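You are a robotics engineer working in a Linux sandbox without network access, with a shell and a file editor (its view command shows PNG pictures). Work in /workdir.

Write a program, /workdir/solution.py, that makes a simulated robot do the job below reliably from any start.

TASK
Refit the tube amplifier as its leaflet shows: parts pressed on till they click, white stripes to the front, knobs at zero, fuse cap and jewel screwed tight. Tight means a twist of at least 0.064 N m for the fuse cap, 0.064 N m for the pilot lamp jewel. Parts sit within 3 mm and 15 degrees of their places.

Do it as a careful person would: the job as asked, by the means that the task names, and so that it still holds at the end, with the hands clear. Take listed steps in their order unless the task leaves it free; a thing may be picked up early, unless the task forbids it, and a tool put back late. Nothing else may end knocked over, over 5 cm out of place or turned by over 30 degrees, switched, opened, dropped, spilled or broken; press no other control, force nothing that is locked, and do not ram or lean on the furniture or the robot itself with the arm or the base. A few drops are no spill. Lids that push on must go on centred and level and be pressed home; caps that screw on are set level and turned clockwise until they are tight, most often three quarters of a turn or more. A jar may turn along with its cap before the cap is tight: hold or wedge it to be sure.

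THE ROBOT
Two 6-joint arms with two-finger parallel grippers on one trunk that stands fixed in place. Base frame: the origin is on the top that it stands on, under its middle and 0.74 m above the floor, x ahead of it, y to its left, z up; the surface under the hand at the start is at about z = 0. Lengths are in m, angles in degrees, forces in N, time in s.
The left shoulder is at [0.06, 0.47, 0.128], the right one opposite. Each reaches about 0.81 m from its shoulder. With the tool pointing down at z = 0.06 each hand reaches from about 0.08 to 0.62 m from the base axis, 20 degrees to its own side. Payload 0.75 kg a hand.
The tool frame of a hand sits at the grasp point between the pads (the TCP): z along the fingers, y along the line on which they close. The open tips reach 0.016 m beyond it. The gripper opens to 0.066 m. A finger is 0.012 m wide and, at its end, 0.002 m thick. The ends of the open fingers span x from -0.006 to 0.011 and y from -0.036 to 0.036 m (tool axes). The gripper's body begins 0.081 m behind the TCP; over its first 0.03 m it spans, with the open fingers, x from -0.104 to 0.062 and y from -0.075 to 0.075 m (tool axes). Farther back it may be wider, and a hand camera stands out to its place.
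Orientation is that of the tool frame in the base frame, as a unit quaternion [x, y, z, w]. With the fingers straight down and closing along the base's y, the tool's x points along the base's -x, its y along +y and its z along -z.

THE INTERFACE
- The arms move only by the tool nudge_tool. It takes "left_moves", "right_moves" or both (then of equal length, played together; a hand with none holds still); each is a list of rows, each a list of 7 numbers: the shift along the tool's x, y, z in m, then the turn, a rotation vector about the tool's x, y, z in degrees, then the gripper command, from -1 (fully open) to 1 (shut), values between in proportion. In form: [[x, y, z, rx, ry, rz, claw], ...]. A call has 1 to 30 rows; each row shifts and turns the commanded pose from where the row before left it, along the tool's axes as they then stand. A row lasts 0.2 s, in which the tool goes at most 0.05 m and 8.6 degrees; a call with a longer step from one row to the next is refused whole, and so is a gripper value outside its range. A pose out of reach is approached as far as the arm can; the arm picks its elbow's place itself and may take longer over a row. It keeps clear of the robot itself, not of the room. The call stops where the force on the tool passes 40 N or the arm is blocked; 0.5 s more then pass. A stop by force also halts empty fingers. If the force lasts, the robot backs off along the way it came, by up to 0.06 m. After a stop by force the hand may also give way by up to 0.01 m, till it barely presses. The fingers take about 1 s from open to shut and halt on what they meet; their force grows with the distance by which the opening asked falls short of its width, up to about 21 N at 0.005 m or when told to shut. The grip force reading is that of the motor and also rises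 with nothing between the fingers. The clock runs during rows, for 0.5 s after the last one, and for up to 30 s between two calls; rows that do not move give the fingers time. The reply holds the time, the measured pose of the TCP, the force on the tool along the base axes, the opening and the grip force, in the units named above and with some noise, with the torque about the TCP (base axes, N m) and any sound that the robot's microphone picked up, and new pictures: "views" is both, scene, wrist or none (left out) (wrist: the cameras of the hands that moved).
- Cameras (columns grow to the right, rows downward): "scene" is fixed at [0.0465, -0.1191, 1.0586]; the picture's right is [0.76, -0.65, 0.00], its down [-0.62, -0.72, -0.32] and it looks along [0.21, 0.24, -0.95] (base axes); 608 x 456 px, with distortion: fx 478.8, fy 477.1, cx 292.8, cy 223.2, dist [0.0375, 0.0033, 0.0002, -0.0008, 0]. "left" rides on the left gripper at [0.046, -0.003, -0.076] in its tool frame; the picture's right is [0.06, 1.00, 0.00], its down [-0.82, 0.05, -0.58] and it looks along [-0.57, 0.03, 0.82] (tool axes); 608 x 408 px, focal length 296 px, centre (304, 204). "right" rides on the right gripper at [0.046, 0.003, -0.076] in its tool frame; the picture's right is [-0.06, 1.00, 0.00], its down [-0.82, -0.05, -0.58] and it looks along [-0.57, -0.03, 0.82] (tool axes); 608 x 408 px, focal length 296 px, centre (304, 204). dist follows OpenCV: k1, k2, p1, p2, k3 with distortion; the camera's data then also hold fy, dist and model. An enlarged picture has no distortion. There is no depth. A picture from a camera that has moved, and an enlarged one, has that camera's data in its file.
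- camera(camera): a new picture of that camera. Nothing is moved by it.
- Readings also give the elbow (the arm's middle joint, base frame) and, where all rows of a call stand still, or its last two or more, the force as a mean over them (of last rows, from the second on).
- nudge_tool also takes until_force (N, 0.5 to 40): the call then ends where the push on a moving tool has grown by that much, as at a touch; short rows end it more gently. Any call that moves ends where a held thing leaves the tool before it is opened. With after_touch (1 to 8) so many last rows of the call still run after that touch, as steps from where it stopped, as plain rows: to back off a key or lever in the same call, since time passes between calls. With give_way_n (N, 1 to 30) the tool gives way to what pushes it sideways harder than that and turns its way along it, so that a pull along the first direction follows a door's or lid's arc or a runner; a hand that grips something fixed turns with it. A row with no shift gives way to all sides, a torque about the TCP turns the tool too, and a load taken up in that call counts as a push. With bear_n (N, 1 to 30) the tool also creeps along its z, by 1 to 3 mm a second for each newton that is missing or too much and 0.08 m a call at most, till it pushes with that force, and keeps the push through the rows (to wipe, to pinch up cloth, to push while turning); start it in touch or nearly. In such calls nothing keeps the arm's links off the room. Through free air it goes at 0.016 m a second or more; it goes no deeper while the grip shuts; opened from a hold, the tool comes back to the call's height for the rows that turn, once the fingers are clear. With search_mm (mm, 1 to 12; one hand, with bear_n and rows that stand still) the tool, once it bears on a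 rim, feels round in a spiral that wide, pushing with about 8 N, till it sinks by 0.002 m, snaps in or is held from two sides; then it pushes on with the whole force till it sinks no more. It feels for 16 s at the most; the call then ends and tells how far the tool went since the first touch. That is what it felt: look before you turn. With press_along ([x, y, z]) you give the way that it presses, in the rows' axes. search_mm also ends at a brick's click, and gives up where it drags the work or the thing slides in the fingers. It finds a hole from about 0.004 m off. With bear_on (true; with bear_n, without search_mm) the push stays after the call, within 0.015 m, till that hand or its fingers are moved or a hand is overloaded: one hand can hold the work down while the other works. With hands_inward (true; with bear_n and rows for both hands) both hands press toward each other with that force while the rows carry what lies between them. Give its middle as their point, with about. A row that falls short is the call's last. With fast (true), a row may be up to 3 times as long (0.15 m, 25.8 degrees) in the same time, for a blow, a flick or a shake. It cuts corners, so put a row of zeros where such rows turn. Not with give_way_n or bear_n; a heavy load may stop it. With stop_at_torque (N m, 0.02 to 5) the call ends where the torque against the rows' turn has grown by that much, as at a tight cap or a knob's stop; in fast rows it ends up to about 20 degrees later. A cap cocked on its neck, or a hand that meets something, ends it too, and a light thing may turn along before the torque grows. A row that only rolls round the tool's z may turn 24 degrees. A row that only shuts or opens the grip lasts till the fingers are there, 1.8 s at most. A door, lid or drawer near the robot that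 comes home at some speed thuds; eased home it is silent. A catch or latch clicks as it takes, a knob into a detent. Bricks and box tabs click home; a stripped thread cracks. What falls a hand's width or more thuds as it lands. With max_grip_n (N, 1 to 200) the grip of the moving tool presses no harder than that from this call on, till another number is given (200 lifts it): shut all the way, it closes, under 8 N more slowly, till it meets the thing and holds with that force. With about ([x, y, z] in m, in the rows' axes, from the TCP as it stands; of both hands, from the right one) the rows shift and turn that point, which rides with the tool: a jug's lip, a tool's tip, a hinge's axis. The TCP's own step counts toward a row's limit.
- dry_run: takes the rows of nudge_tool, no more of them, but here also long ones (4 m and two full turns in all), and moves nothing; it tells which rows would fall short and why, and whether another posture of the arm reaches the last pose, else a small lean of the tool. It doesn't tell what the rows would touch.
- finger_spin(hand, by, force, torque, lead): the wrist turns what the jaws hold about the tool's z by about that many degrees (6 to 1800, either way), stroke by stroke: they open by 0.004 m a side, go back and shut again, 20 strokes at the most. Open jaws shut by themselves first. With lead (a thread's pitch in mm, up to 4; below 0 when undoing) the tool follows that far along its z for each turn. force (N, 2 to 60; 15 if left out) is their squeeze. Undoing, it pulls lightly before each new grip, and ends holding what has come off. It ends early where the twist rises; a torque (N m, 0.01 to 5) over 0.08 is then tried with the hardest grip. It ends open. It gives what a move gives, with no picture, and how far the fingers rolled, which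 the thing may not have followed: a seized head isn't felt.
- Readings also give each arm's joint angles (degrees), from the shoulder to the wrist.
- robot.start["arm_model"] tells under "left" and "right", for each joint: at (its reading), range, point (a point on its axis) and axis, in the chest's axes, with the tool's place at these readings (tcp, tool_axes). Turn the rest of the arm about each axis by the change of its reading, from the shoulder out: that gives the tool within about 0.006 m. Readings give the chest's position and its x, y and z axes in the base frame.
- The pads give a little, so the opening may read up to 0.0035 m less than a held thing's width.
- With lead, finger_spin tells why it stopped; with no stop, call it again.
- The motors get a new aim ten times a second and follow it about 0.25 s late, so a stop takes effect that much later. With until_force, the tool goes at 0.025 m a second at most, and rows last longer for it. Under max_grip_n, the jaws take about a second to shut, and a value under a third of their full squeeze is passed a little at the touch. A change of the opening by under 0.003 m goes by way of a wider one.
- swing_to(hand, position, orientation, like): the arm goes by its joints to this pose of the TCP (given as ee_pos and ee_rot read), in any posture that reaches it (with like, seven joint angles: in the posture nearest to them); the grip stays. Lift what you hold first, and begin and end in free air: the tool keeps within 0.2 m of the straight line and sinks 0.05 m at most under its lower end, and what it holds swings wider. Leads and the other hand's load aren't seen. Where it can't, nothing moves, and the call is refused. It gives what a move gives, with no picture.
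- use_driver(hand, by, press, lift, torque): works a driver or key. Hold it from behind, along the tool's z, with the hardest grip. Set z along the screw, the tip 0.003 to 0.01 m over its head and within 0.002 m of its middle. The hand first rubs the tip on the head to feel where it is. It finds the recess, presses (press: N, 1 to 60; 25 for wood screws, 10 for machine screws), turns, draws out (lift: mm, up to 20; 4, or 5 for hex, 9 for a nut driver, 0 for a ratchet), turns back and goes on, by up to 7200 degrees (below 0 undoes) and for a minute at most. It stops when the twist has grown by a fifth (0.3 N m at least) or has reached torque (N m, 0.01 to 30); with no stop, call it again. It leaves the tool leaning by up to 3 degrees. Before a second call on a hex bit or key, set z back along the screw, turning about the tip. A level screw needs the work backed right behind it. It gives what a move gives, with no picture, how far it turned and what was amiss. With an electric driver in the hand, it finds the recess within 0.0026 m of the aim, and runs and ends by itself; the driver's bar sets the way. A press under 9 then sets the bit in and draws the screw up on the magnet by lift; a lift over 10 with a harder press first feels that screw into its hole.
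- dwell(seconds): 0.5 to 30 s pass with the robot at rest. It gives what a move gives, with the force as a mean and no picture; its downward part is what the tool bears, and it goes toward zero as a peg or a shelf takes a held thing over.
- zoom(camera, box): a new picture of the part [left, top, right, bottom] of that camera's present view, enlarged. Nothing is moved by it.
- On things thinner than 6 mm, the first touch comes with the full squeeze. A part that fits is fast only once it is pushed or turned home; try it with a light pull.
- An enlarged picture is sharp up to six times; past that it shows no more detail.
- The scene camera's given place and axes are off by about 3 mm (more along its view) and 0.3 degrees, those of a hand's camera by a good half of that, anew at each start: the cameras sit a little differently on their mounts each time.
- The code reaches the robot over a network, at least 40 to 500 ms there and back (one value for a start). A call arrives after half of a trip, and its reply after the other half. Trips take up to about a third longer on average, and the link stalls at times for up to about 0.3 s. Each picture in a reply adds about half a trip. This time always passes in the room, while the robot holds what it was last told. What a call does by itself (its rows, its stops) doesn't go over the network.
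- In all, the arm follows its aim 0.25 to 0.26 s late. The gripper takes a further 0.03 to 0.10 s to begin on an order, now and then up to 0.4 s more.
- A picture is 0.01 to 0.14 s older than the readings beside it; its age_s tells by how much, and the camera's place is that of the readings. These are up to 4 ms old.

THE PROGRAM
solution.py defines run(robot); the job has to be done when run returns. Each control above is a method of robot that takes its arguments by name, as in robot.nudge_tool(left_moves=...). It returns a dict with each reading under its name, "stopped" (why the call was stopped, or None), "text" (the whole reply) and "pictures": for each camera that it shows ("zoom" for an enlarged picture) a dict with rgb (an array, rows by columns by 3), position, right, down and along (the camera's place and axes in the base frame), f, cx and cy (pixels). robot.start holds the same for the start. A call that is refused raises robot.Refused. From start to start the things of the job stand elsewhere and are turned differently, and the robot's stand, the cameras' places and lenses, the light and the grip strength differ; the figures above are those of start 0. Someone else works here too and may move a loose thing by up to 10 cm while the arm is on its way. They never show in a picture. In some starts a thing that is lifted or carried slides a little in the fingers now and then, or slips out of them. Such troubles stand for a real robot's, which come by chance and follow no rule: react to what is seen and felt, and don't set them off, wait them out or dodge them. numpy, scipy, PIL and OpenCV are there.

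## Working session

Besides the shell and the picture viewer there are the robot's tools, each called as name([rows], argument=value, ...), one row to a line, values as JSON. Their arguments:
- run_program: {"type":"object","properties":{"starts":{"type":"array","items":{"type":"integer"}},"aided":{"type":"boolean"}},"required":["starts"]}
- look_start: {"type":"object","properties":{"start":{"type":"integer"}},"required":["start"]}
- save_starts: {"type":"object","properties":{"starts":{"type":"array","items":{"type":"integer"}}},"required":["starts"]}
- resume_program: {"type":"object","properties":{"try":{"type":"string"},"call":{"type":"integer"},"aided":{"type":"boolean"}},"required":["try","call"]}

Start 0 reads:
t: 0.0
left_ee_pos: [0.2863, 0.3049, 0.3587]
left_ee_rot: [0.001, 1.0, 0.003, -0.005]
left_wrist_force: [0.5, 0.5, 0.4]
left_torque: [0.01, 0.03, -0.03]
left_width: 0.0659
left_gripper_force: 0.0
left_joint angles: [36.1, -9.4, 0.0, 74.8, 0.1, 115.3, 35.9]
left_elbow: [0.068, 0.464, 0.4342]
right_ee_pos: [0.2868, -0.0356, 0.2754]
right_ee_rot: [-0.002, 1.0, -0.007, -0.004]
right_wrist_force: [-0.6, 0.3, -0.1]
right_torque: [-0.01, -0.03, 0.02]
right_width: 0.0659
right_gripper_force: 0.1
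right_joint angles: [62.4, 38.3, 0.0, 22.0, 0.1, 120.7, 62.2]
right_elbow: [0.168, -0.2639, 0.327]
chest position: [-0.0001, 0.0, 0.128]
chest axes: [[1.0, 0.0004, 0.0], [-0.0004, 1.0, 0.0], [0.0, 0.0, 1.0]]
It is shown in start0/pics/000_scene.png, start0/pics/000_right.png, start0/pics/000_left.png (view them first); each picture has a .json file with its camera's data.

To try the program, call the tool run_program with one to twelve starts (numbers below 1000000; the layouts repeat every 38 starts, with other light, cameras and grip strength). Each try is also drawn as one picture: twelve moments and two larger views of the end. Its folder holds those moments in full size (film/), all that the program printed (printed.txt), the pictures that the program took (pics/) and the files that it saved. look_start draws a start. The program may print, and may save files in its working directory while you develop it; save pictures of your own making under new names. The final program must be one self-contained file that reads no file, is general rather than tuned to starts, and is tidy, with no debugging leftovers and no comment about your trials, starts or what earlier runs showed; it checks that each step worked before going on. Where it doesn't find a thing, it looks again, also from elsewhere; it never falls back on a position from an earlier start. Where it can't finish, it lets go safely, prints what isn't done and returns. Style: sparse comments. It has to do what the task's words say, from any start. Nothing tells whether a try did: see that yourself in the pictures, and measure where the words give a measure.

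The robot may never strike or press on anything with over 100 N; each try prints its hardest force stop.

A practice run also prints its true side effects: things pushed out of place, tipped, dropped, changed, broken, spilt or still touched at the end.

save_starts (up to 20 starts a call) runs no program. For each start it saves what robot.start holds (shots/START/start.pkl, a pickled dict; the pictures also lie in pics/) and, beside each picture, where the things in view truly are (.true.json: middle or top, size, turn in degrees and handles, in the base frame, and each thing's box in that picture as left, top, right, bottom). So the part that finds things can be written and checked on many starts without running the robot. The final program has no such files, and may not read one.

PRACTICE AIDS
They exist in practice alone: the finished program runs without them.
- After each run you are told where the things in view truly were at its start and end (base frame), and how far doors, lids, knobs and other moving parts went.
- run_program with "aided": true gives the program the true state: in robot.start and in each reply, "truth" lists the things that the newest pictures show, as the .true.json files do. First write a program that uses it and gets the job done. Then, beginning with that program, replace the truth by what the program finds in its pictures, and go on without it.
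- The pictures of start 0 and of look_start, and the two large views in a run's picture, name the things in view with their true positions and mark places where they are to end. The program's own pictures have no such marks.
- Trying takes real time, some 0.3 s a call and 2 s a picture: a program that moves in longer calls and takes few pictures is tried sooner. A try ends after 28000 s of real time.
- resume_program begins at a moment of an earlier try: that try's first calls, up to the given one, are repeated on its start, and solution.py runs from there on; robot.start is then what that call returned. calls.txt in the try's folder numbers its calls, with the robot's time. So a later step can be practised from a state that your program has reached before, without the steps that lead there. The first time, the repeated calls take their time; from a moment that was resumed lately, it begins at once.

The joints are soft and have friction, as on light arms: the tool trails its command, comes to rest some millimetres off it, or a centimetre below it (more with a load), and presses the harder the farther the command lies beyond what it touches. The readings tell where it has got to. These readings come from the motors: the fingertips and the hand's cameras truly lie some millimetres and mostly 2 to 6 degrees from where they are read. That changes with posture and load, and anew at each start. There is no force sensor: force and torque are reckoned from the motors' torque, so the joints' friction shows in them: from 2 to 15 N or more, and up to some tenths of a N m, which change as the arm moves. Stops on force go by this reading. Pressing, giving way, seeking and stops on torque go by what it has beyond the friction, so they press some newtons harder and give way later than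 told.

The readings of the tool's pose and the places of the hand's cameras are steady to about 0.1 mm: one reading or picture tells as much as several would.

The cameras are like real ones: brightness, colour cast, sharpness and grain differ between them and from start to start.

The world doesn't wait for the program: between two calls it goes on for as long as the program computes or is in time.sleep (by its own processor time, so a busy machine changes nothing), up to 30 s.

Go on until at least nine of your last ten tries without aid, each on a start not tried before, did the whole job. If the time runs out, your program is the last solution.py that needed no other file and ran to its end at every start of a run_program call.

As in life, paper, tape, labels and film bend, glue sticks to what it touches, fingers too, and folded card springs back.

```bash
cd /workdir; ls -laR . | head -50; cat start0/pics/*.json; nproc; free -g; python3 -c "import cv2, scipy, numpy, sys; print(cv2.__version__, scipy.__version__, numpy.__version__, sys.version)"
```

```text
.:
total 16
drwxr-xr-x  4 agent agent 4096 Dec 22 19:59 .
drwxr-xr-x 22 root  root  4096 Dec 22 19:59 ..
drwxr-xr-x  2 agent agent 4096 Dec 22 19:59 pics
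drwxr-xr-x  3 agent agent 4096 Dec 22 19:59 start0

./pics:
total 8
drwxr-xr-x 2 agent agent 4096 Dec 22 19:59 .
drwxr-xr-x 4 agent agent 4096 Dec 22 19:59 ..

./start0:
total 12
drwxr-xr-x 3 agent agent 4096 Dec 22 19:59 .
drwxr-xr-x 4 agent agent 4096 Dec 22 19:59 ..
drwxr-xr-x 2 agent agent 4096 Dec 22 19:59 pics

./start0/pics:
total 1204
drwxr-xr-x 2 agent agent   4096 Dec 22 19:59 .
drwxr-xr-x 3 agent agent   4096 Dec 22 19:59 ..
-rw-r--r-- 1 agent agent    196 Jan  1  1970 000_left.json
-rw-r--r-- 1 agent agent 397292 Jan  1  1970 000_left.png
-rw-r--r-- 1 agent agent    200 Jan  1  1970 000_right.json
-rw-r--r-- 1 agent agent 346396 Jan  1  1970 000_right.png
-rw-r--r-- 1 agent agent    277 Jan  1  1970 000_scene.json
-rw-r--r-- 1 agent agent 466250 Jan  1  1970 000_scene.png
{"position": [0.2403, 0.3017, 0.4357], "right": [-0.0567, 0.9983, 0.007], "down": [0.8219, 0.0426, 0.5679], "along": [0.5667, 0.038, -0.8231], "f": 296.0, "cx": 304.0, "cy": 204.0, "age_s": 0.049}{"position": [0.2417, -0.0322, 0.3515], "right": [0.0564, 0.9983, -0.0145], "down": [0.8209, -0.0381, 0.5698], "along": [0.5682, -0.044, -0.8217], "f": 296.0, "cx": 304.0, "cy": 204.0, "age_s": 0.022}{"position": [0.0465, -0.1191, 1.0586], "right": [0.7603, -0.6495, 0.0], "down": [-0.6161, -0.7212, -0.3166], "along": [0.2056, 0.2407, -0.9486], "f": 478.8, "cx": 292.8, "cy": 223.2, "fy": 477.1, "dist": [0.0375, 0.0033, 0.0002, -0.0008, 0], "model": "radial", "age_s": 0.041}2
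               total        used        free      shared  buff/cache   available
Mem:               3           0           3           0           0           3
Swap:              0           0           0
4.12.0 1.16.1 2.3.5 3.13.15 (main, Aug  5 2026, 12:25:43) [GCC 15.3.0]
```

View /workdir/start0/pics/000_scene.png

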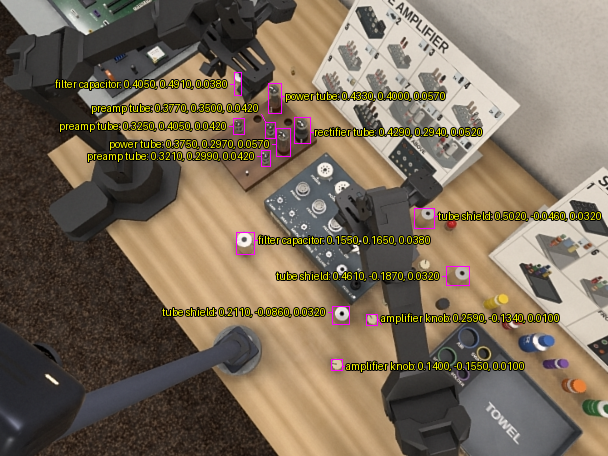

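View /workdir/start0/pics/000_right.png

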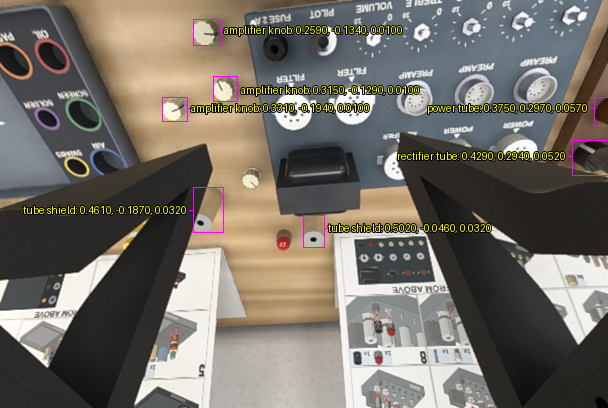

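View /workdir/start0/pics/000_left.png

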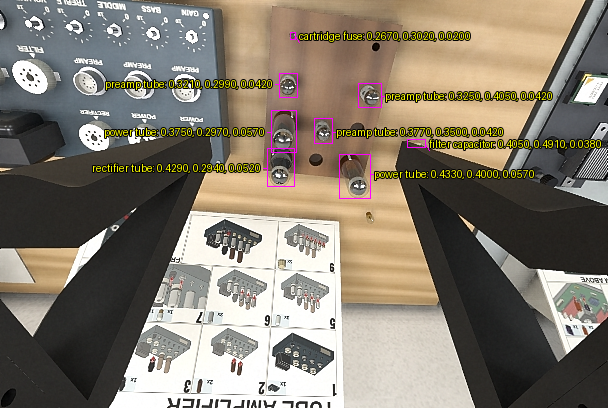

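save_starts(starts=[0,1,2,3,4,5,6,7,8,9,10,11,12,13,14,15,16,17,18,19])

```text
shots/0: start.pkl, pics/000_scene.true.json, pics/000_right.true.json, pics/000_left.true.json
shots/1: start.pkl, pics/000_scene.true.json, pics/000_right.true.json, pics/000_left.true.json
shots/2: start.pkl, pics/000_scene.true.json, pics/000_right.true.json, pics/000_left.true.json
shots/3: start.pkl, pics/000_scene.true.json, pics/000_right.true.json, pics/000_left.true.json
shots/4: start.pkl, pics/000_scene.true.json, pics/000_right.true.json, pics/000_left.true.json
shots/5: start.pkl, pics/000_scene.true.json, pics/000_right.true.json, pics/000_left.true.json
shots/6: start.pkl, pics/000_scene.true.json, pics/000_right.true.json, pics/000_left.true.json
shots/7: start.pkl, pics/000_scene.true.json, pics/000_right.true.json, pics/000_left.true.json
shots/8: start.pkl, pics/000_scene.true.json, pics/000_right.true.json, pics/000_left.true.json
shots/9: start.pkl, pics/000_scene.true.json, pics/000_right.true.json, pics/000_left.true.json
shots/10: start.pkl, pics/000_scene.true.json, pics/000_right.true.json, pics/000_left.true.json
shots/11: start.pkl, pics/000_scene.true.json, pics/000_right.true.json, pics/000_left.true.json
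shots/12: start.pkl, pics/000_scene.true.json, pics/000_right.true.json, pics/000_left.true.json
shots/13: start.pkl, pics/000_scene.true.json, pics/000_right.true.json, pics/000_left.true.json
shots/14: start.pkl, pics/000_scene.true.json, pics/000_right.true.json, pics/000_left.true.json
shots/15: start.pkl, pics/000_scene.true.json, pics/000_right.true.json, pics/000_left.true.json
shots/16: start.pkl, pics/000_scene.true.json, pics/000_right.true.json, pics/000_left.true.json
shots/17: start.pkl, pics/000_scene.true.json, pics/000_right.true.json, pics/000_left.true.json
shots/18: start.pkl, pics/000_scene.true.json, pics/000_right.true.json, pics/000_left.true.json
shots/19: start.pkl, pics/000_scene.true.json, pics/000_right.true.json, pics/000_left.true.json
```

look_start(start=1)

```text
t: 0.0
left_ee_pos: [0.3061, 0.1763, 0.2416]
left_ee_rot: [0.002, 1.0, 0.005, -0.004]
left_wrist_force: [-0.2, 0.7, -0.7]
left_torque: [-0.02, 0.0, 0.01]
left_width: 0.0659
left_gripper_force: 0.0
left_joint angles: [50.0, 5.2, 0.0, 81.0, 0.0, 94.6, 49.8]
left_elbow: [0.1161, 0.4041, 0.4211]
right_ee_pos: [0.3329, -0.117, 0.273]
right_ee_rot: [-0.003, 1.0, -0.006, -0.005]
right_wrist_force: [-0.6, 0.0, -0.1]
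right_torque: [-0.01, 0.01, -0.01]
right_width: 0.0659
right_gripper_force: 0.0
right_joint angles: [52.3, 20.6, 0.0, 52.9, 0.1, 107.3, 52.0]
right_elbow: [0.159, -0.3418, 0.3879]
chest position: [-0.0001, -0.0, 0.128]
chest axes: [[1.0, 0.0, 0.0], [0.0, 1.0, 0.0], [0.0, 0.0, 1.0]]
pictures: runs/002_start1/pics/000_scene.png, runs/002_start1/pics/000_right.png, runs/002_start1/pics/000_left.png
```

```bash
cd /workdir; ls shots/0 shots/0/pics; cat shots/0/pics/000_scene.true.json; echo; cat shots/0/pics/000_right.true.json; echo; cat shots/0/pics/000_left.true.json; python3 -c "
import pickle
d=pickle.load(open('shots/0/start.pkl','rb'))
for k,v in d.items():
    if k=='pictures':
        for c,p in v.items(): print(c,{a:(b.shape if hasattr(b,'shape') else b) for a,b in p.items()})
    else: print(k,v)
"
```

```text
shots/0:
pics
start.pkl

shots/0/pics:
000_left.json
000_left.png
000_left.true.json
000_right.json
000_right.png
000_right.true.json
000_scene.json
000_scene.png
000_scene.true.json
{"time_s": 0.0, "things": [{"name": "cartridge fuse", "centre": [0.267, 0.302, 0.02], "size": [0.006, 0.006, 0.032], "yaw": 87.0, "tilt": 0, "foot_top_z": [0.004, 0.036]}, {"name": "power tube", "centre": [0.433, 0.4, 0.057], "size": [0.032, 0.032, 0.101], "yaw": -73.0, "tilt": 0, "foot_top_z": [0.006, 0.107], "box": [268, 83, 281, 113]}, {"name": "power tube", "centre": [0.375, 0.297, 0.057], "size": [0.032, 0.032, 0.101], "yaw": -128.0, "tilt": 0, "foot_top_z": [0.006, 0.107], "box": [276, 128, 290, 156]}, {"name": "rectifier tube", "centre": [0.429, 0.294, 0.052], "size": [0.038, 0.038, 0.092], "yaw": -43.0, "tilt": 0, "foot_top_z": [0.006, 0.098], "box": [294, 117, 310, 143]}, {"name": "filter capacitor", "centre": [0.155, 0.165, 0.038], "size": [0.035, 0.035, 0.076], "yaw":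 -108.0, "tilt": 0, "foot_top_z": [0.0, 0.076], "box": [236, 232, 254, 254]}, {"name": "filter capacitor", "centre": [0.405, 0.491, 0.038], "size": [0.035, 0.035, 0.076], "yaw": 41.0, "tilt": 0, "foot_top_z": [0.0, 0.076], "box": [234, 72, 241, 95]}, {"name": "preamp tube", "centre": [0.377, 0.35, 0.042], "size": [0.022, 0.022, 0.057], "yaw": -93.0, "tilt": 0, "foot_top_z": [0.013, 0.07], "box": [265, 122, 275, 138]}, {"name": "tube shield", "centre": [0.211, -0.086, 0.032], "size": [0.029, 0.028, 0.063], "yaw": 23.0, "tilt": 0, "foot_top_z": [0.0, 0.063], "box": [332, 306, 349, 324]}, {"name": "preamp tube", "centre": [0.325, 0.405, 0.042], "size": [0.022, 0.022, 0.057], "yaw": -53.0, "tilt": 0, "foot_top_z": [0.013, 0.07], "box": [233, 118, 244, 134]}, {"name": "tube shield", "centre": [0.461, -0.187, 0.032], "size": [0.029, 0.028, 0.063], "yaw": -125.0, "tilt": 0, "foot_top_z": [0.0, 0.063], "box": [446, 266, 469, 285]}, {"name": "preamp tube", "centre": [0.321, 0.299, 0.042], "size": [0.022, 0.022, 0.057], "yaw": -13.0, "tilt": 0, "foot_top_z": [0.013, 0.07], "box": [261, 150, 270, 166]}, {"name": "tube shield", "centre": [0.502, -0.046, 0.032], "size": [0.029, 0.028, 0.063], "yaw": 40.0, "tilt": 0, "foot_top_z": [0.0, 0.063], "box": [414, 208, 434, 228]}, {"name": "amplifier knob", "centre": [0.259, -0.134, 0.01], "size": [0.021, 0.021, 0.019], "yaw": -146.0, "tilt": 0, "foot_top_z": [0.0, 0.019], "box": [366, 314, 377, 325]}, {"name": "amplifier knob", "centre": [0.14, -0.155, 0.01], "size": [0.021, 0.021, 0.019], "yaw": -95.0, "tilt": 0, "foot_top_z": [0.0, 0.019], "box": [331, 359, 342, 370]}, {"name": "amplifier knob", "centre": [0.315, -0.129, 0.01], "size": [0.021, 0.021, 0.019], "yaw": -30.0, "tilt": 0, "foot_top_z": [0.0, 0.019]}, {"name": "amplifier knob",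 "centre": [0.331, -0.194, 0.01], "size": [0.021, 0.021, 0.019], "yaw": -122.0, "tilt": 0, "foot_top_z": [0.0, 0.019]}]}
{"time_s": 0.0, "things": [{"name": "cartridge fuse", "centre": [0.267, 0.302, 0.02], "size": [0.006, 0.006, 0.032], "yaw": 87.0, "tilt": 0, "foot_top_z": [0.004, 0.036]}, {"name": "power tube", "centre": [0.433, 0.4, 0.057], "size": [0.032, 0.032, 0.101], "yaw": -73.0, "tilt": 0, "foot_top_z": [0.006, 0.107]}, {"name": "power tube", "centre": [0.375, 0.297, 0.057], "size": [0.032, 0.032, 0.101], "yaw": -128.0, "tilt": 0, "foot_top_z": [0.006, 0.107], "box": [594, 97, 608, 125]}, {"name": "rectifier tube", "centre": [0.429, 0.294, 0.052], "size": [0.038, 0.038, 0.092], "yaw": -43.0, "tilt": 0, "foot_top_z": [0.006, 0.098], "box": [572, 140, 608, 175]}, {"name": "filter capacitor", "centre": [0.155, 0.165, 0.038], "size": [0.035, 0.035, 0.076], "yaw": -108.0, "tilt": 0, "foot_top_z": [0.0, 0.076]}, {"name": "filter capacitor", "centre": [0.405, 0.491, 0.038], "size": [0.035, 0.035, 0.076], "yaw": 41.0, "tilt": 0, "foot_top_z": [0.0, 0.076]}, {"name": "preamp tube", "centre": [0.377, 0.35, 0.042], "size": [0.022, 0.022, 0.057], "yaw": -93.0, "tilt": 0, "foot_top_z": [0.013, 0.07]}, {"name": "tube shield", "centre": [0.211, -0.086, 0.032], "size": [0.029, 0.028, 0.063], "yaw": 23.0, "tilt": 0, "foot_top_z": [0.0, 0.063]}, {"name": "preamp tube", "centre": [0.325, 0.405, 0.042], "size": [0.022, 0.022, 0.057], "yaw": -53.0, "tilt": 0, "foot_top_z": [0.013, 0.07]}, {"name": "tube shield", "centre": [0.461, -0.187, 0.032], "size": [0.029, 0.028, 0.063], "yaw": -125.0, "tilt": 0, "foot_top_z": [0.0, 0.063], "box": [193, 187, 223, 232]}, {"name": "preamp tube", "centre": [0.321, 0.299, 0.042], "size": [0.022, 0.022, 0.057], "yaw": -13.0, "tilt": 0, "foot_top_z":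 [0.013, 0.07]}, {"name": "tube shield", "centre": [0.502, -0.046, 0.032], "size": [0.029, 0.028, 0.063], "yaw": 40.0, "tilt": 0, "foot_top_z": [0.0, 0.063], "box": [303, 215, 324, 247]}, {"name": "amplifier knob", "centre": [0.259, -0.134, 0.01], "size": [0.021, 0.021, 0.019], "yaw": -146.0, "tilt": 0, "foot_top_z": [0.0, 0.019], "box": [193, 19, 220, 45]}, {"name": "amplifier knob", "centre": [0.14, -0.155, 0.01], "size": [0.021, 0.021, 0.019], "yaw": -95.0, "tilt": 0, "foot_top_z": [0.0, 0.019]}, {"name": "amplifier knob", "centre": [0.315, -0.129, 0.01], "size": [0.021, 0.021, 0.019], "yaw": -30.0, "tilt": 0, "foot_top_z": [0.0, 0.019], "box": [213, 76, 237, 101]}, {"name": "amplifier knob", "centre": [0.331, -0.194, 0.01], "size": [0.021, 0.021, 0.019], "yaw": -122.0, "tilt": 0, "foot_top_z": [0.0, 0.019], "box": [162, 97, 187, 121]}]}
{"time_s": 0.0, "things": [{"name": "cartridge fuse", "centre": [0.267, 0.302, 0.02], "size": [0.006, 0.006, 0.032], "yaw": 87.0, "tilt": 0, "foot_top_z": [0.004, 0.036], "box": [290, 32, 295, 39]}, {"name": "power tube", "centre": [0.433, 0.4, 0.057], "size": [0.032, 0.032, 0.101], "yaw": -73.0, "tilt": 0, "foot_top_z": [0.006, 0.107], "box": [339, 154, 370, 198]}, {"name": "power tube", "centre": [0.375, 0.297, 0.057], "size": [0.032, 0.032, 0.101], "yaw": -128.0, "tilt": 0, "foot_top_z": [0.006, 0.107], "box": [271, 110, 296, 152]}, {"name": "rectifier tube", "centre": [0.429, 0.294, 0.052], "size": [0.038, 0.038, 0.092], "yaw": -43.0, "tilt": 0, "foot_top_z": [0.006, 0.098], "box": [267, 148, 294, 186]}, {"name": "filter capacitor", "centre": [0.155, 0.165, 0.038], "size": [0.035, 0.035, 0.076], "yaw": -108.0, "tilt": 0, "foot_top_z": [0.0, 0.076]}, {"name": "filter capacitor", "centre": [0.405, 0.491, 0.038], "size": [0.035, 0.035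, 0.076], "yaw": 41.0, "tilt": 0, "foot_top_z": [0.0, 0.076], "box": [407, 139, 425, 147]}, {"name": "preamp tube", "centre": [0.377, 0.35, 0.042], "size": [0.022, 0.022, 0.057], "yaw": -93.0, "tilt": 0, "foot_top_z": [0.013, 0.07], "box": [314, 118, 332, 143]}, {"name": "tube shield", "centre": [0.211, -0.086, 0.032], "size": [0.029, 0.028, 0.063], "yaw": 23.0, "tilt": 0, "foot_top_z": [0.0, 0.063]}, {"name": "preamp tube", "centre": [0.325, 0.405, 0.042], "size": [0.022, 0.022, 0.057], "yaw": -53.0, "tilt": 0, "foot_top_z": [0.013, 0.07], "box": [358, 83, 381, 107]}, {"name": "tube shield", "centre": [0.461, -0.187, 0.032], "size": [0.029, 0.028, 0.063], "yaw": -125.0, "tilt": 0, "foot_top_z": [0.0, 0.063]}, {"name": "preamp tube", "centre": [0.321, 0.299, 0.042], "size": [0.022, 0.022, 0.057], "yaw": -13.0, "tilt": 0, "foot_top_z": [0.013, 0.07], "box": [279, 73, 297, 97]}, {"name": "tube shield", "centre": [0.502, -0.046, 0.032], "size": [0.029, 0.028, 0.063], "yaw": 40.0, "tilt": 0, "foot_top_z": [0.0, 0.063]}, {"name": "amplifier knob", "centre": [0.259, -0.134, 0.01], "size": [0.021, 0.021, 0.019], "yaw": -146.0, "tilt": 0, "foot_top_z": [0.0, 0.019]}, {"name": "amplifier knob", "centre": [0.14, -0.155, 0.01], "size": [0.021, 0.021, 0.019], "yaw": -95.0, "tilt": 0, "foot_top_z": [0.0, 0.019]}, {"name": "amplifier knob", "centre": [0.315, -0.129, 0.01], "size": [0.021, 0.021, 0.019], "yaw": -30.0, "tilt": 0, "foot_top_z": [0.0, 0.019]}, {"name": "amplifier knob", "centre": [0.331, -0.194, 0.01], "size": [0.021, 0.021, 0.019], "yaw": -122.0, "tilt": 0, "foot_top_z": [0.0, 0.019]}]}stopped None
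text t: 0.0
left_ee_pos: [0.2863, 0.3049, 0.3587]
left_ee_rot: [0.001, 1.0, 0.003, -0.005]
left_wrist_force: [0.5, 0.5, 0.4]
left_torque: [0.01, 0.03, -0.03]
left_width: 0.0659
left_gripper_force: 0.0
left_joint angles: [36.1, -9.4, 0.0, 74.8, 0.1, 115.3, 35.9]
left_elbow: [0.068, 0.464, 0.4342]
right_ee_pos: [0.2868, -0.0356, 0.2754]
right_ee_rot: [-0.002, 1.0, -0.007, -0.004]
right_wrist_force: [-0.6, 0.3, -0.1]
right_torque: [-0.01, -0.03, 0.02]
right_width: 0.0659
right_gripper_force: 0.1
right_joint angles: [62.4, 38.3, 0.0, 22.0, 0.1, 120.7, 62.2]
right_elbow: [0.168, -0.2639, 0.327]
chest position: [-0.0001, 0.0, 0.128]
chest axes: [[1.0, 0.0004, 0.0], [-0.0004, 1.0, 0.0], [0.0, 0.0, 1.0]]
t 0.0
left_ee_pos [0.2863, 0.3049, 0.3587]
left_ee_rot [0.001, 1.0, 0.003, -0.005]
left_wrist_force [0.5, 0.5, 0.4]
left_torque [0.01, 0.03, -0.03]
left_width 0.0659
left_gripper_force 0.0
left_joint angles [36.1, -9.4, 0.0, 74.8, 0.1, 115.3, 35.9]
left_elbow [0.068, 0.464, 0.4342]
right_ee_pos [0.2868, -0.0356, 0.2754]
right_ee_rot [-0.002, 1.0, -0.007, -0.004]
right_wrist_force [-0.6, 0.3, -0.1]
right_torque [-0.01, -0.03, 0.02]
right_width 0.0659
right_gripper_force 0.1
right_joint angles [62.4, 38.3, 0.0, 22.0, 0.1, 120.7, 62.2]
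right_elbow [0.168, -0.2639, 0.327]
chest position [-0.0001, 0.0, 0.128]
chest axes [[1.0, 0.0004, 0.0], [-0.0004, 1.0, 0.0], [0.0, 0.0, 1.0]]
scene {'position': (3,), 'right': (3,), 'down': (3,), 'along': (3,), 'f': 478.8, 'cx': 292.8, 'cy': 223.2, 'fy': 477.1, 'dist': (5,), 'model': 'radial', 'age_s': 0.041, 'rgb': (456, 608, 3)}
right {'position': (3,), 'right': (3,), 'down': (3,), 'along': (3,), 'f': 296.0, 'cx': 304.0, 'cy': 204.0, 'age_s': 0.022, 'rgb': (408, 608, 3)}
left {'position': (3,), 'right': (3,), 'down': (3,), 'along': (3,), 'f': 296.0, 'cx': 304.0, 'cy': 204.0, 'age_s': 0.049, 'rgb': (408, 608, 3)}
arm_model {'left': {'at': [36.09, -9.41, 0.0, 74.85, 0.08, 115.25, 35.91], 'range': [[-175.0, 175.0], [-104.0, 70.0], [0.0, 0.0], [2.0, 178.0], [-175.0, 175.0], [-105.0, 126.0], [-175.0, 175.0]], 'point': [[0.06, 0.47, -0.048], [0.06, 0.47, 0.0], [0.06, 0.47, 0.0], [0.0678, 0.4643, 0.3057], [0.2148, 0.3571, 0.3889], [0.2883, 0.3036, 0.4304], [0.2872, 0.3042, 0.3257]], 'axis': [[0.0, 0.0, -1.0], [0.589, 0.8081, 0.0], [0.0, 0.0, 0.0], [0.589, 0.8081, 0.0], [-0.735, 0.5357, -0.4157], [0.5895, 0.8078, -0.0013], [0.0105, -0.006, 0.9999]], 'slides': [False, False, False, False, False, False, False], 'tcp': [0.2863, 0.3048, 0.2307], 'tool_axes': [[-0.9999, 0.0029, 0.0097], [0.0029, 1.0, 0.006], [-0.0097, 0.006, -0.9999]]}, 'right': {'at': [62.42, 38.31, 0.0, 22.02, 0.06, 120.65, 62.19], 'range': [[-175.0, 175.0], [-104.0, 70.0], [0.0, 0.0], [2.0, 178.0], [-175.0, 175.0], [-105.0, 126.0], [-175.0, 175.0]], 'point': [[0.06, -0.47, -0.048], [0.06, -0.47, 0.0], [0.06, -0.47, 0.0], [0.1677, -0.2637, 0.1985], [0.2482, -0.1097, 0.2975], [0.2884, -0.0327, 0.347], [0.2875, -0.0342, 0.2423]], 'axis': [[0.0, 0.0, 1.0], [-0.8864, 0.4629, 0.0], [0.0, 0.0, 0.0], [-0.8864, 0.4629,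 0.0], [0.4023, 0.7702, 0.4949], [-0.8866, 0.4625, 0.0009], [-0.0088, -0.0149, -0.9999]], 'slides': [False, False, False, False, False, False, False], 'tcp': [0.2867, -0.0356, 0.1473], 'tool_axes': [[-1.0, -0.0037, 0.0081], [-0.0039, 0.9999, -0.0148], [-0.008, -0.0148, -0.9999]]}}
```

View /workdir/runs/002_start1/pics/000_scene.png

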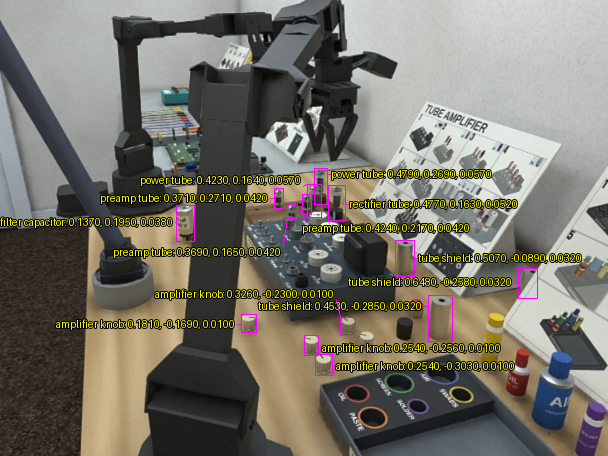

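save_starts(starts=[20,21,22,23,24,25,26,27,28,29,30,31,32,33,34,35,36,37])

```text
shots/20: start.pkl, pics/000_scene.true.json, pics/000_right.true.json, pics/000_left.true.json
shots/21: start.pkl, pics/000_scene.true.json, pics/000_right.true.json, pics/000_left.true.json
shots/22: start.pkl, pics/000_scene.true.json, pics/000_right.true.json, pics/000_left.true.json
shots/23: start.pkl, pics/000_scene.true.json, pics/000_right.true.json, pics/000_left.true.json
shots/24: start.pkl, pics/000_scene.true.json, pics/000_right.true.json, pics/000_left.true.json
shots/25: start.pkl, pics/000_scene.true.json, pics/000_right.true.json, pics/000_left.true.json
shots/26: start.pkl, pics/000_scene.true.json, pics/000_right.true.json, pics/000_left.true.json
shots/27: start.pkl, pics/000_scene.true.json, pics/000_right.true.json, pics/000_left.true.json
shots/28: start.pkl, pics/000_scene.true.json, pics/000_right.true.json, pics/000_left.true.json
shots/29: start.pkl, pics/000_scene.true.json, pics/000_right.true.json, pics/000_left.true.json
shots/30: start.pkl, pics/000_scene.true.json, pics/000_right.true.json, pics/000_left.true.json
shots/31: start.pkl, pics/000_scene.true.json, pics/000_right.true.json, pics/000_left.true.json
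shots/32: start.pkl, pics/000_scene.true.json, pics/000_right.true.json, pics/000_left.true.json
shots/33: start.pkl, pics/000_scene.true.json, pics/000_right.true.json, pics/000_left.true.json
shots/34: start.pkl, pics/000_scene.true.json, pics/000_right.true.json, pics/000_left.true.json
shots/35: start.pkl, pics/000_scene.true.json, pics/000_right.true.json, pics/000_left.true.json
shots/36: start.pkl, pics/000_scene.true.json, pics/000_right.true.json, pics/000_left.true.json
shots/37: start.pkl, pics/000_scene.true.json, pics/000_right.true.json, pics/000_left.true.json
```

```bash
cd /workdir; mkdir -p tmp tools; cat > tools/sheet.py <<'E'
import pickle,numpy as np,cv2,sys
def load(s): return pickle.load(open(f'shots/{s}/start.pkl','rb'))
for k in range(0,38,12):
    ims=[]
    for s in range(k,k+12):
        if s<38:
            im=load(s)['pictures']['scene']['rgb'].copy()
            im=cv2.resize(im,(500,375),interpolation=cv2.INTER_AREA)
            cv2.putText(im,str(s),(5,25),0,0.9,(255,255,0),2)
        else: im=np.zeros((375,500,3),np.uint8)
        ims.append(im)
    sh=np.vstack([np.hstack(ims[i*4:i*4+4]) for i in range(3)])
    cv2.imwrite(f'tmp/scene_{k}.png',sh[...,::-1])
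for s in range(38):
    d=load(s);p=d['pictures']['scene']
    print(s,np.round(p['position'],2),np.round(p['along'],2),p['f'],p['rgb'].shape,d['left_ee_pos'],d['right_ee_pos'],d['pictures']['left']['f'],d['pictures']['left']['rgb'].shape, 'dist' in d['pictures']['left'])
E
python3 tools/sheet.py
```

```text
0 [ 0.05 -0.12  1.06] [ 0.21  0.24 -0.95] 478.8 (456, 608, 3) [0.2863, 0.3049, 0.3587] [0.2868, -0.0356, 0.2754] 296.0 (408, 608, 3) False
1 [ 0.02 -0.85  0.48] [ 0.3   0.87 -0.4 ] 515.1 (456, 608, 3) [0.3061, 0.1763, 0.2416] [0.3329, -0.117, 0.273] 296.0 (408, 608, 3) False
2 [-0.06 -0.25  1.44] [ 0.24  0.18 -0.95] 619.4 (456, 608, 3) [0.3828, 0.2662, 0.2413] [0.342, -0.087, 0.2396] 296.0 (408, 608, 3) False
3 [ 0.08 -0.15  1.05] [ 0.14  0.23 -0.96] 479.0 (456, 608, 3) [0.3167, 0.2727, 0.2924] [0.3449, -0.0753, 0.2399] 296.0 (408, 608, 3) False
4 [-0.16  0.06  1.4 ] [ 0.35  0.06 -0.93] 619.4 (456, 608, 3) [0.3102, 0.2811, 0.3092] [0.2873, -0.026, 0.2394] 296.0 (408, 608, 3) False
5 [-0.19 -0.08  1.37] [ 0.33  0.14 -0.93] 619.4 (456, 608, 3) [0.3357, 0.3148, 0.2907] [0.2873, -0.0308, 0.2732] 296.0 (408, 608, 3) False
6 [0.09 0.23 1.09] [ 0.11 -0.15 -0.98] 535.3 (456, 608, 3) [0.3016, 0.1836, 0.2415] [0.3463, -0.0698, 0.2395] 296.0 (408, 608, 3) False
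7 [0.09 0.11 1.07] [ 0.17  0.02 -0.98] 503.6 (456, 608, 3) [0.2993, 0.2927, 0.3066] [0.2891, -0.0095, 0.2394] 296.0 (408, 608, 3) False
8 [-0.29 -0.55  0.56] [ 0.62  0.63 -0.47] 619.4 (456, 608, 3) [0.3082, 0.1727, 0.2415] [0.3414, -0.0885, 0.2399] 296.0 (408, 608, 3) False
9 [-0.01 -0.04  1.07] [ 0.21  0.09 -0.97] 428.7 (456, 608, 3) [0.317, 0.2721, 0.2422] [0.2879, -0.0267, 0.2395] 296.0 (408, 608, 3) False
10 [ 0.06 -0.19  1.09] [ 0.15  0.26 -0.95] 548.9 (456, 608, 3) [0.3145, 0.2759, 0.2414] [0.3484, -0.0543, 0.2392] 296.0 (408, 608, 3) False
11 [-0.05  0.11  1.02] [ 0.31 -0.01 -0.95] 496.0 (456, 608, 3) [0.3062, 0.2852, 0.3456] [0.2879, -0.0211, 0.2398] 296.0 (408, 608, 3) False
12 [ 0.07 -0.17  1.14] [ 0.23  0.21 -0.95] 496.4 (456, 608, 3) [0.346, 0.3941, 0.2821] [0.3955, -0.4708, 0.2029] 296.0 (408, 608, 3) False
13 [-0.    0.3   1.37] [ 0.2  -0.2  -0.96] 619.4 (456, 608, 3) [0.3409, 0.2415, 0.2413] [0.3422, -0.0874, 0.24] 296.0 (408, 608, 3) False
14 [ 0.02 -0.31  1.35] [ 0.24  0.29 -0.93] 592.9 (456, 608, 3) [0.3828, 0.2565, 0.2411] [0.3315, -0.1205, 0.2406] 296.0 (408, 608, 3) False
15 [-0.01 -0.32  1.08] [ 0.22  0.42 -0.88] 603.7 (456, 608, 3) [0.3257, 0.4281, 0.2772] [0.3953, -0.4705, 0.2033] 296.0 (408, 608, 3) False
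16 [-0.02 -0.17  1.07] [ 0.31  0.15 -0.94] 477.0 (456, 608, 3) [0.3632, 0.3812, 0.282] [0.3957, -0.4703, 0.2033] 296.0 (408, 608, 3) False
17 [0.01 0.06 1.01] [ 0.22  0.08 -0.97] 425.8 (456, 608, 3) [0.3202, 0.2691, 0.2794] [0.3405, -0.0926, 0.2401] 296.0 (408, 608, 3) False
18 [-0.18 -0.09  1.36] [ 0.37  0.15 -0.92] 594.9 (456, 608, 3) [0.3051, 0.2863, 0.3131] [0.2879, -0.0319, 0.2733] 296.0 (408, 608, 3) False
19 [-0.4  -0.5   0.48] [ 0.71  0.6  -0.36] 549.0 (456, 608, 3) [0.3054, 0.1775, 0.2411] [0.3406, -0.0935, 0.2399] 296.0 (408, 608, 3) False
20 [ 0.13 -0.15  1.04] [ 0.09  0.23 -0.97] 465.7 (456, 608, 3) [0.2784, 0.2194, 0.3054] [0.3483, -0.0582, 0.2394] 296.0 (408, 608, 3) False
21 [ 0.09 -0.06  1.07] [ 0.14  0.09 -0.99] 440.6 (456, 608, 3) [0.3516, 0.2981, 0.2418] [0.2851, -0.045, 0.2668] 296.0 (408, 608, 3) False
22 [ 0.05 -0.09  1.1 ] [ 0.21  0.14 -0.97] 509.8 (456, 608, 3) [0.3582, 0.2854, 0.2413] [0.3505, -0.0423, 0.239] 296.0 (408, 608, 3) False
23 [-0.27  0.19  1.34] [ 0.44 -0.09 -0.89] 619.4 (456, 608, 3) [0.2934, 0.1975, 0.2924] [0.3378, -0.1019, 0.2407] 296.0 (408, 608, 3) False
24 [0.07 0.27 1.02] [ 0.17 -0.27 -0.95] 558.8 (456, 608, 3) [0.3312, 0.1206, 0.2404] [0.2657, -0.1117, 0.2864] 296.0 (408, 608, 3) False
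25 [-0.11  0.32  1.33] [ 0.29 -0.2  -0.94] 619.4 (456, 608, 3) [0.3052, 0.1774, 0.2407] [0.3386, -0.0969, 0.2397] 296.0 (408, 608, 3) False
26 [0.1  0.11 1.05] [ 0.15 -0.01 -0.99] 482.8 (456, 608, 3) [0.3077, 0.1735, 0.2829] [0.35, -0.0468, 0.2394] 296.0 (408, 608, 3) False
27 [-0.17  0.11  1.4 ] [ 0.31  0.01 -0.95] 619.4 (456, 608, 3) [0.3548, 0.4411, 0.2699] [0.289, -0.0082, 0.2396] 296.0 (408, 608, 3) False
28 [-0.1  -0.91  0.95] [ 0.28  0.71 -0.65] 619.4 (456, 608, 3) [0.2936, 0.1978, 0.2773] [0.2859, -0.0416, 0.2791] 296.0 (408, 608, 3) False
29 [ 0.08 -0.02  1.06] [ 0.2   0.13 -0.97] 442.3 (456, 608, 3) [0.2865, 0.3054, 0.3493] [0.3502, -0.0488, 0.2397] 296.0 (408, 608, 3) False
30 [-0.   -0.79  1.04] [ 0.25  0.6  -0.76] 619.4 (456, 608, 3) [0.3203, 0.148, 0.2409] [0.3081, -0.1723, 0.2408] 296.0 (408, 608, 3) False
31 [0.03 0.31 1.03] [ 0.18 -0.25 -0.95] 488.9 (456, 608, 3) [0.2916, 0.2002, 0.2873] [0.3489, -0.0522, 0.2399] 296.0 (408, 608, 3) False
32 [-0.09 -0.1   1.05] [ 0.35  0.16 -0.92] 555.1 (456, 608, 3) [0.2807, 0.2153, 0.3063] [0.3476, -0.0616, 0.2398] 296.0 (408, 608, 3) False
33 [-0.12  0.01  1.01] [ 0.34  0.08 -0.94] 466.1 (456, 608, 3) [0.3777, 0.3223, 0.2419] [0.3491, -0.0528, 0.2395] 296.0 (408, 608, 3) False
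34 [0.02 0.5  0.93] [ 0.25 -0.5  -0.83] 565.8 (456, 608, 3) [0.3306, 0.1225, 0.2401] [0.2734, -0.0923, 0.2863] 296.0 (408, 608, 3) False
35 [ 0.03 -0.09  1.03] [ 0.21  0.19 -0.96] 398.9 (456, 608, 3) [0.2802, 0.2156, 0.2944] [0.2849, -0.0455, 0.2647] 296.0 (408, 608, 3) False
36 [-0.12 -0.89  0.89] [ 0.32  0.74 -0.59] 619.4 (456, 608, 3) [0.2871, 0.2067, 0.2861] [0.3503, -0.0473, 0.2391] 296.0 (408, 608, 3) False
37 [ 0.11 -0.15  1.04] [ 0.15  0.2  -0.97] 496.0 (456, 608, 3) [0.3145, 0.2762, 0.2788] [0.3507, -0.047, 0.2393] 296.0 (408, 608, 3) False
```

View /workdir/tmp/scene_0.png

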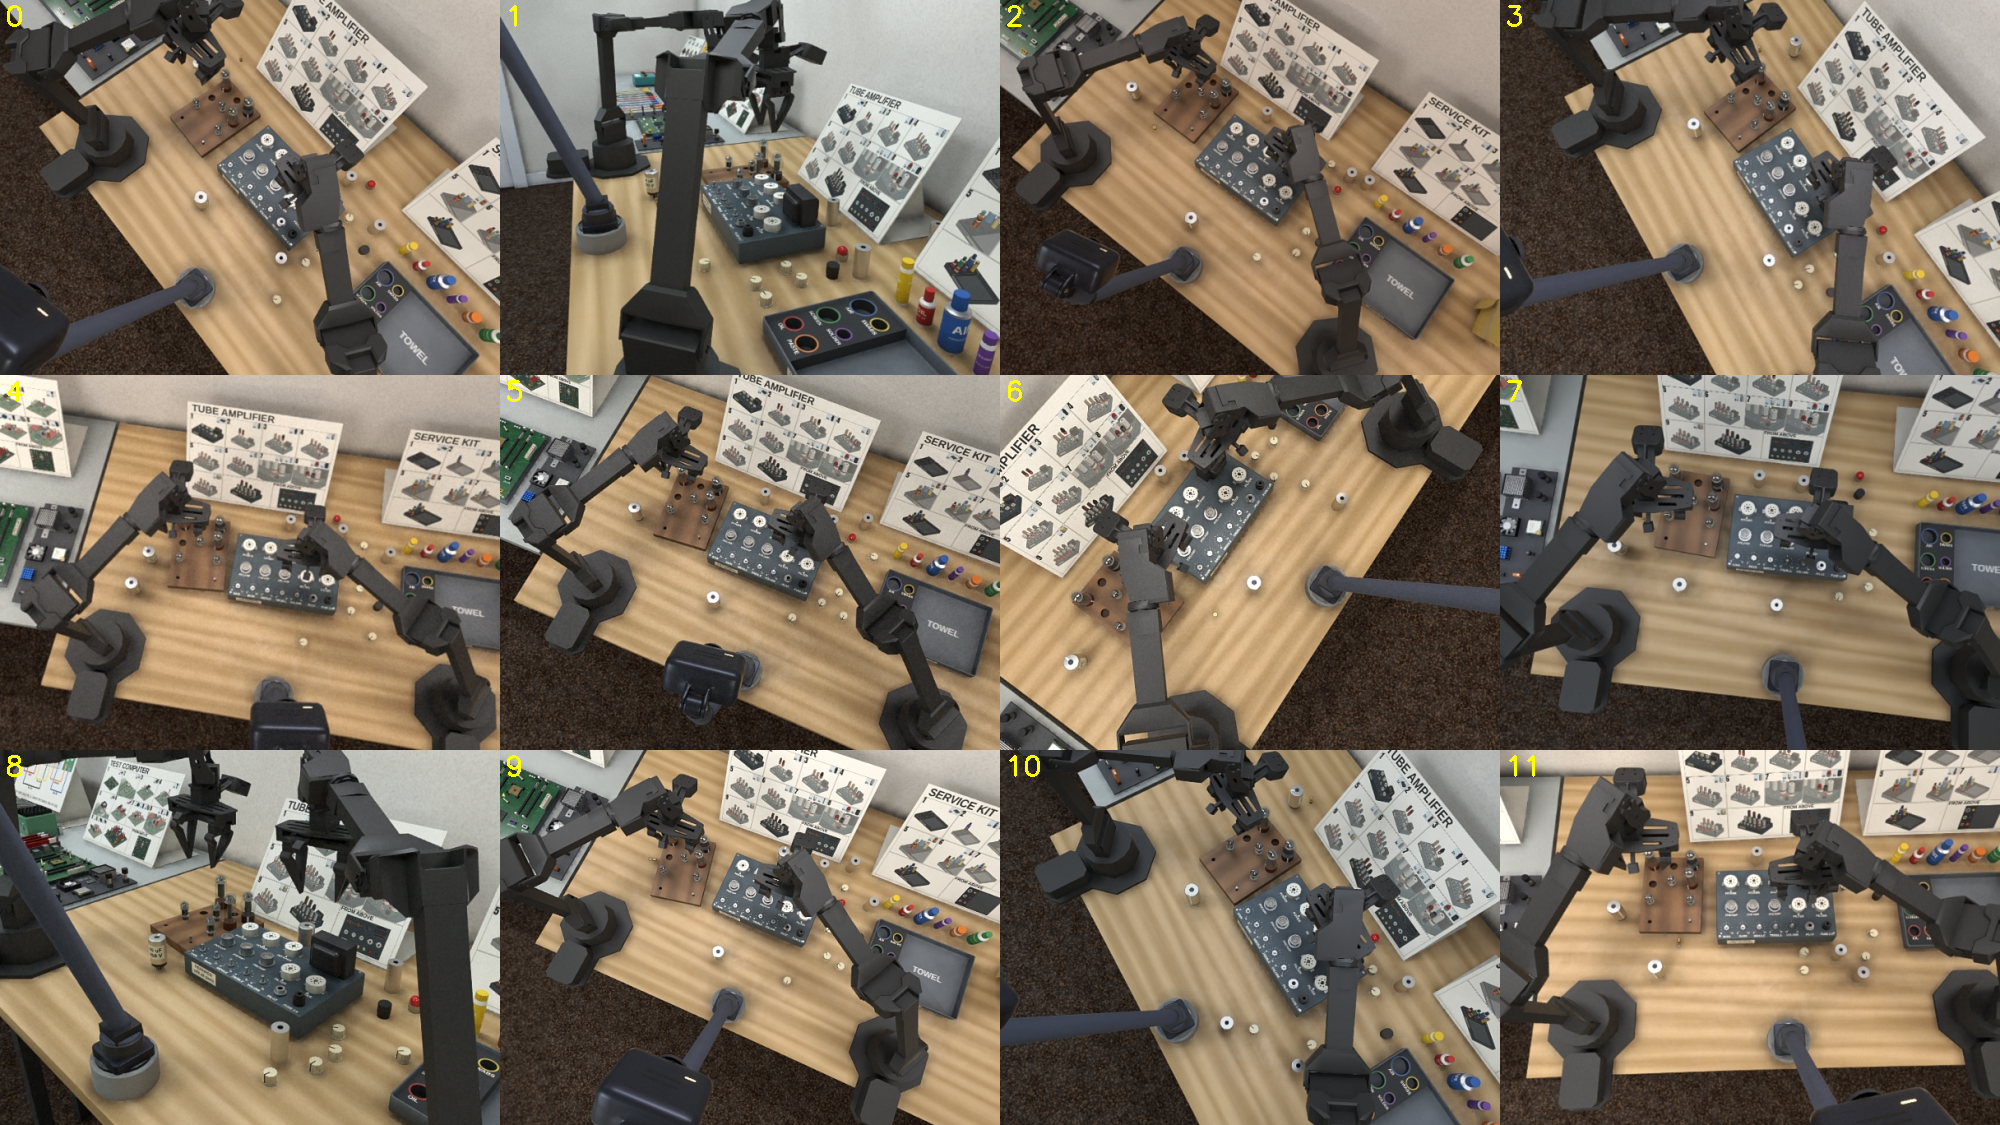

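```bash
cd /workdir; cat > solution.py <<'E'
import numpy as np, cv2
from scipy.spatial.transform import Rotation as Rot
def save(n,p): cv2.imwrite(n+'.png',p['rgb'][...,::-1]); print(n,{k:(v if k!='rgb' else v.shape) for k,v in p.items()})
def run(robot):
    print([a for a in dir(robot) if not a.startswith('_')])
    r=robot.zoom(camera='left',box=[110,190,350,408]); print(r['text']); save('z0',r['pictures']['zoom'])
    s=robot.start
    R=Rot.from_quat(s['left_ee_rot']).as_matrix()
    d=R.T@np.array([0.05,-0.17,-0.02])
    rows=[[*(d/8),0,0,0,-1]]*8
    r=robot.nudge_tool(left_moves=rows,right_moves=[[0,-0.025,0,0,0,0,-1]]*8,views='both'); print(r['text'])
    r=robot.nudge_tool(left_moves=[[0,0,0,0,-6,0,-1]]*10,views='both'); print(r['text'])
    save('l1',r['pictures']['left'])
    print(r.keys())
    for i,b in enumerate([[150,0,450,200],[150,100,450,300]]):
        r=robot.zoom(camera='left',box=b); save(f'z{i+1}',r['pictures']['zoom'])
E
```

```text
(no output)
```

run_program(starts=[0], aided=true)

```text
start 0: the program ran to its end; ended at 5 s after 5 calls; force stops 0; side effects: none; picture: runs/004_start0/film.png
truly, at the start (base frame, m): cartridge fuse middle [0.267, 0.302, 0.02], turned 87.0 degrees; power tube middle [0.433, 0.4, 0.057], turned -73.0 degrees; power tube middle [0.375, 0.297, 0.057], turned -128.0 degrees; rectifier tube middle [0.429, 0.294, 0.052], turned -43.0 degrees; filter capacitor middle [0.155, 0.165, 0.038], turned -108.0 degrees; filter capacitor middle [0.405, 0.491, 0.038], turned 41.0 degrees; preamp tube middle [0.377, 0.35, 0.042], turned -93.0 degrees; tube shield middle [0.211, -0.086, 0.032], turned 23.0 degrees; preamp tube middle [0.325, 0.405, 0.042], turned -53.0 degrees; tube shield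 middle [0.461, -0.187, 0.032], turned -125.0 degrees; preamp tube middle [0.321, 0.299, 0.042], turned -13.0 degrees; tube shield middle [0.502, -0.046, 0.032], turned 40.0 degrees; amplifier knob middle [0.259, -0.134, 0.01], turned -146.0 degrees; amplifier knob middle [0.14, -0.155, 0.01], turned -95.0 degrees; amplifier knob middle [0.315, -0.129, 0.01], turned -30.0 degrees; amplifier knob middle [0.331, -0.194, 0.01], turned -122.0 degrees
truly, at the end (base frame, m): power tube middle [0.433, 0.4, 0.057], turned -73.0 degrees; filter capacitor middle [0.155, 0.165, 0.038], turned -108.0 degrees; filter capacitor middle [0.405, 0.491, 0.038], turned 41.0 degrees; tube shield middle [0.211, -0.086, 0.032], turned 23.0 degrees; preamp tube middle [0.325, 0.405, 0.042], turned -53.0 degrees; tube shield middle [0.461, -0.187, 0.032], turned -125.0 degrees; tube shield middle [0.502, -0.046, 0.032], turned 40.0 degrees; amplifier knob middle [0.259, -0.134, 0.01], turned -146.0 degrees; amplifier knob middle [0.14, -0.155, 0.01], turned -95.0 degrees; amplifier knob middle [0.315, -0.129, 0.01], turned -30.0 degrees; amplifier knob middle [0.331, -0.194, 0.01], turned -122.0 degrees; amplifier knob middle [0.431, -0.123, 0.01], turned 166.0 degrees; pilot bulb middle [0.538, 0.455, 0.014], turned -107.0 degrees; fuse cap middle [0.398, -0.209, 0.014], turned -128.0 degrees; pilot lamp jewel middle [0.545, -0.095, 0.015], turned -103.0 degrees; service case middle [0.321, -0.41, 0.017], turned -90.0 degrees
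_elbow: [0.1801, 0.3248, 0.3691]
right_ee_pos: [0.288, -0.2371, 0.2766]
right_ee_rot: [-0.002, 1.0, -0.007, -0.011]
right_wrist_force: [2.0, 2.2, 1.9]
right_torque: [-0.03, 0.04, 0.01]
right_width: 0.0659
right_gripper_force: 0.1
right_joint angles: [45.4, -4.8, 0.0, 86.3, 0.3, 99.9, 45.3]
right_elbow: [0.084, -0.4459, 0.432]
left joints allow a turn about the tool's z of: [220.0, -120.0]
right joints allow a turn about the tool's z of: [130.0, -220.0]
chest position: [-0.0001, 0.0, 0.128]
chest axes: [[1.0, 0.0, 0.0], [0.0, 1.0, 0.0], [0.0, 0.0, 1.0]]
t: 4.9
left_ee_pos: [0.3359, 0.1307, 0.3332]
left_ee_rot: [0.004, 0.871, 0.01, 0.492]
left_wrist_force: [0.8, -2.7, 0.6]
left_torque: [0.01, 0.01, 0.05]
left_width: 0.0659
left_gripper_force: 0.0
left_joint angles: [72.9, -0.4, 0.0, 88.9, -57.5, 76.9, 78.6]
left_elbow: [0.0771, 0.415, 0.428]
right_ee_pos: [0.2877, -0.2374, 0.2761]
right_ee_rot: [-0.002, 1.0, -0.007, -0.011]
right_wrist_force: [1.5, 1.7, 3.0]
right_torque: [-0.03, 0.05, -0.03]
right_width: 0.0659
right_gripper_force: 0.1
right_joint angles: [45.4, -4.9, 0.0, 86.5, 0.3, 99.9, 45.2]
right_elbow: [0.084, -0.4459, 0.432]
left joints allow a turn about the tool's z of: [250.0, -90.0]
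chest position: [-0.0001, 0.0, 0.128]
chest axes: [[1.0, 0.0, 0.0], [0.0, 1.0, 0.0], [0.0, 0.0, 1.0]]
l1 {'position': array([0.2468, 0.1278, 0.3329]), 'right': array([-0.0309,  0.9992, -0.0284]), 'down': array([-0.0719,  0.0261,  0.9971]), 'along': array([0.997 , 0.0329, 0.0711]), 'f': 296.0, 'cx': 304.0, 'cy': 204.0, 'age_s': 0.05, 'rgb': (408, 608, 3)}
dict_keys(['stopped', 'text', 't', 'left_ee_pos', 'left_ee_rot', 'left_wrist_force', 'left_torque', 'left_width', 'left_gripper_force', 'left_joint angles', 'left_elbow', 'right_ee_pos', 'right_ee_rot', 'right_wrist_force', 'right_torque', 'right_width', 'right_gripper_force', 'right_joint angles', 'right_elbow', "left joints allow a turn about the tool's z of", 'chest position', 'chest axes', 'truth', 'pictures'])
z1 {'position': array([0.2469, 0.1282, 0.333 ]), 'right': array([-0.0309,  0.9992, -0.027 ]), 'down': array([-0.0763,  0.0245,  0.9968]), 'along': array([0.9966, 0.0328, 0.0755]), 'f': 600.0, 'cx': 312.1, 'cy': 413.4, 'age_s': 0.038, 'rgb': (408, 608, 3)}
z2 {'position': array([0.247 , 0.1283, 0.333 ]), 'right': array([-0.0309,  0.9992, -0.0266]), 'down': array([-0.0772,  0.0241,  0.9968]), 'along': array([0.9966, 0.0328, 0.0764]), 'f': 600.0, 'cx': 312.1, 'cy': 212.1, 'age_s': 0.028, 'rgb': (408, 608, 3)}
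```

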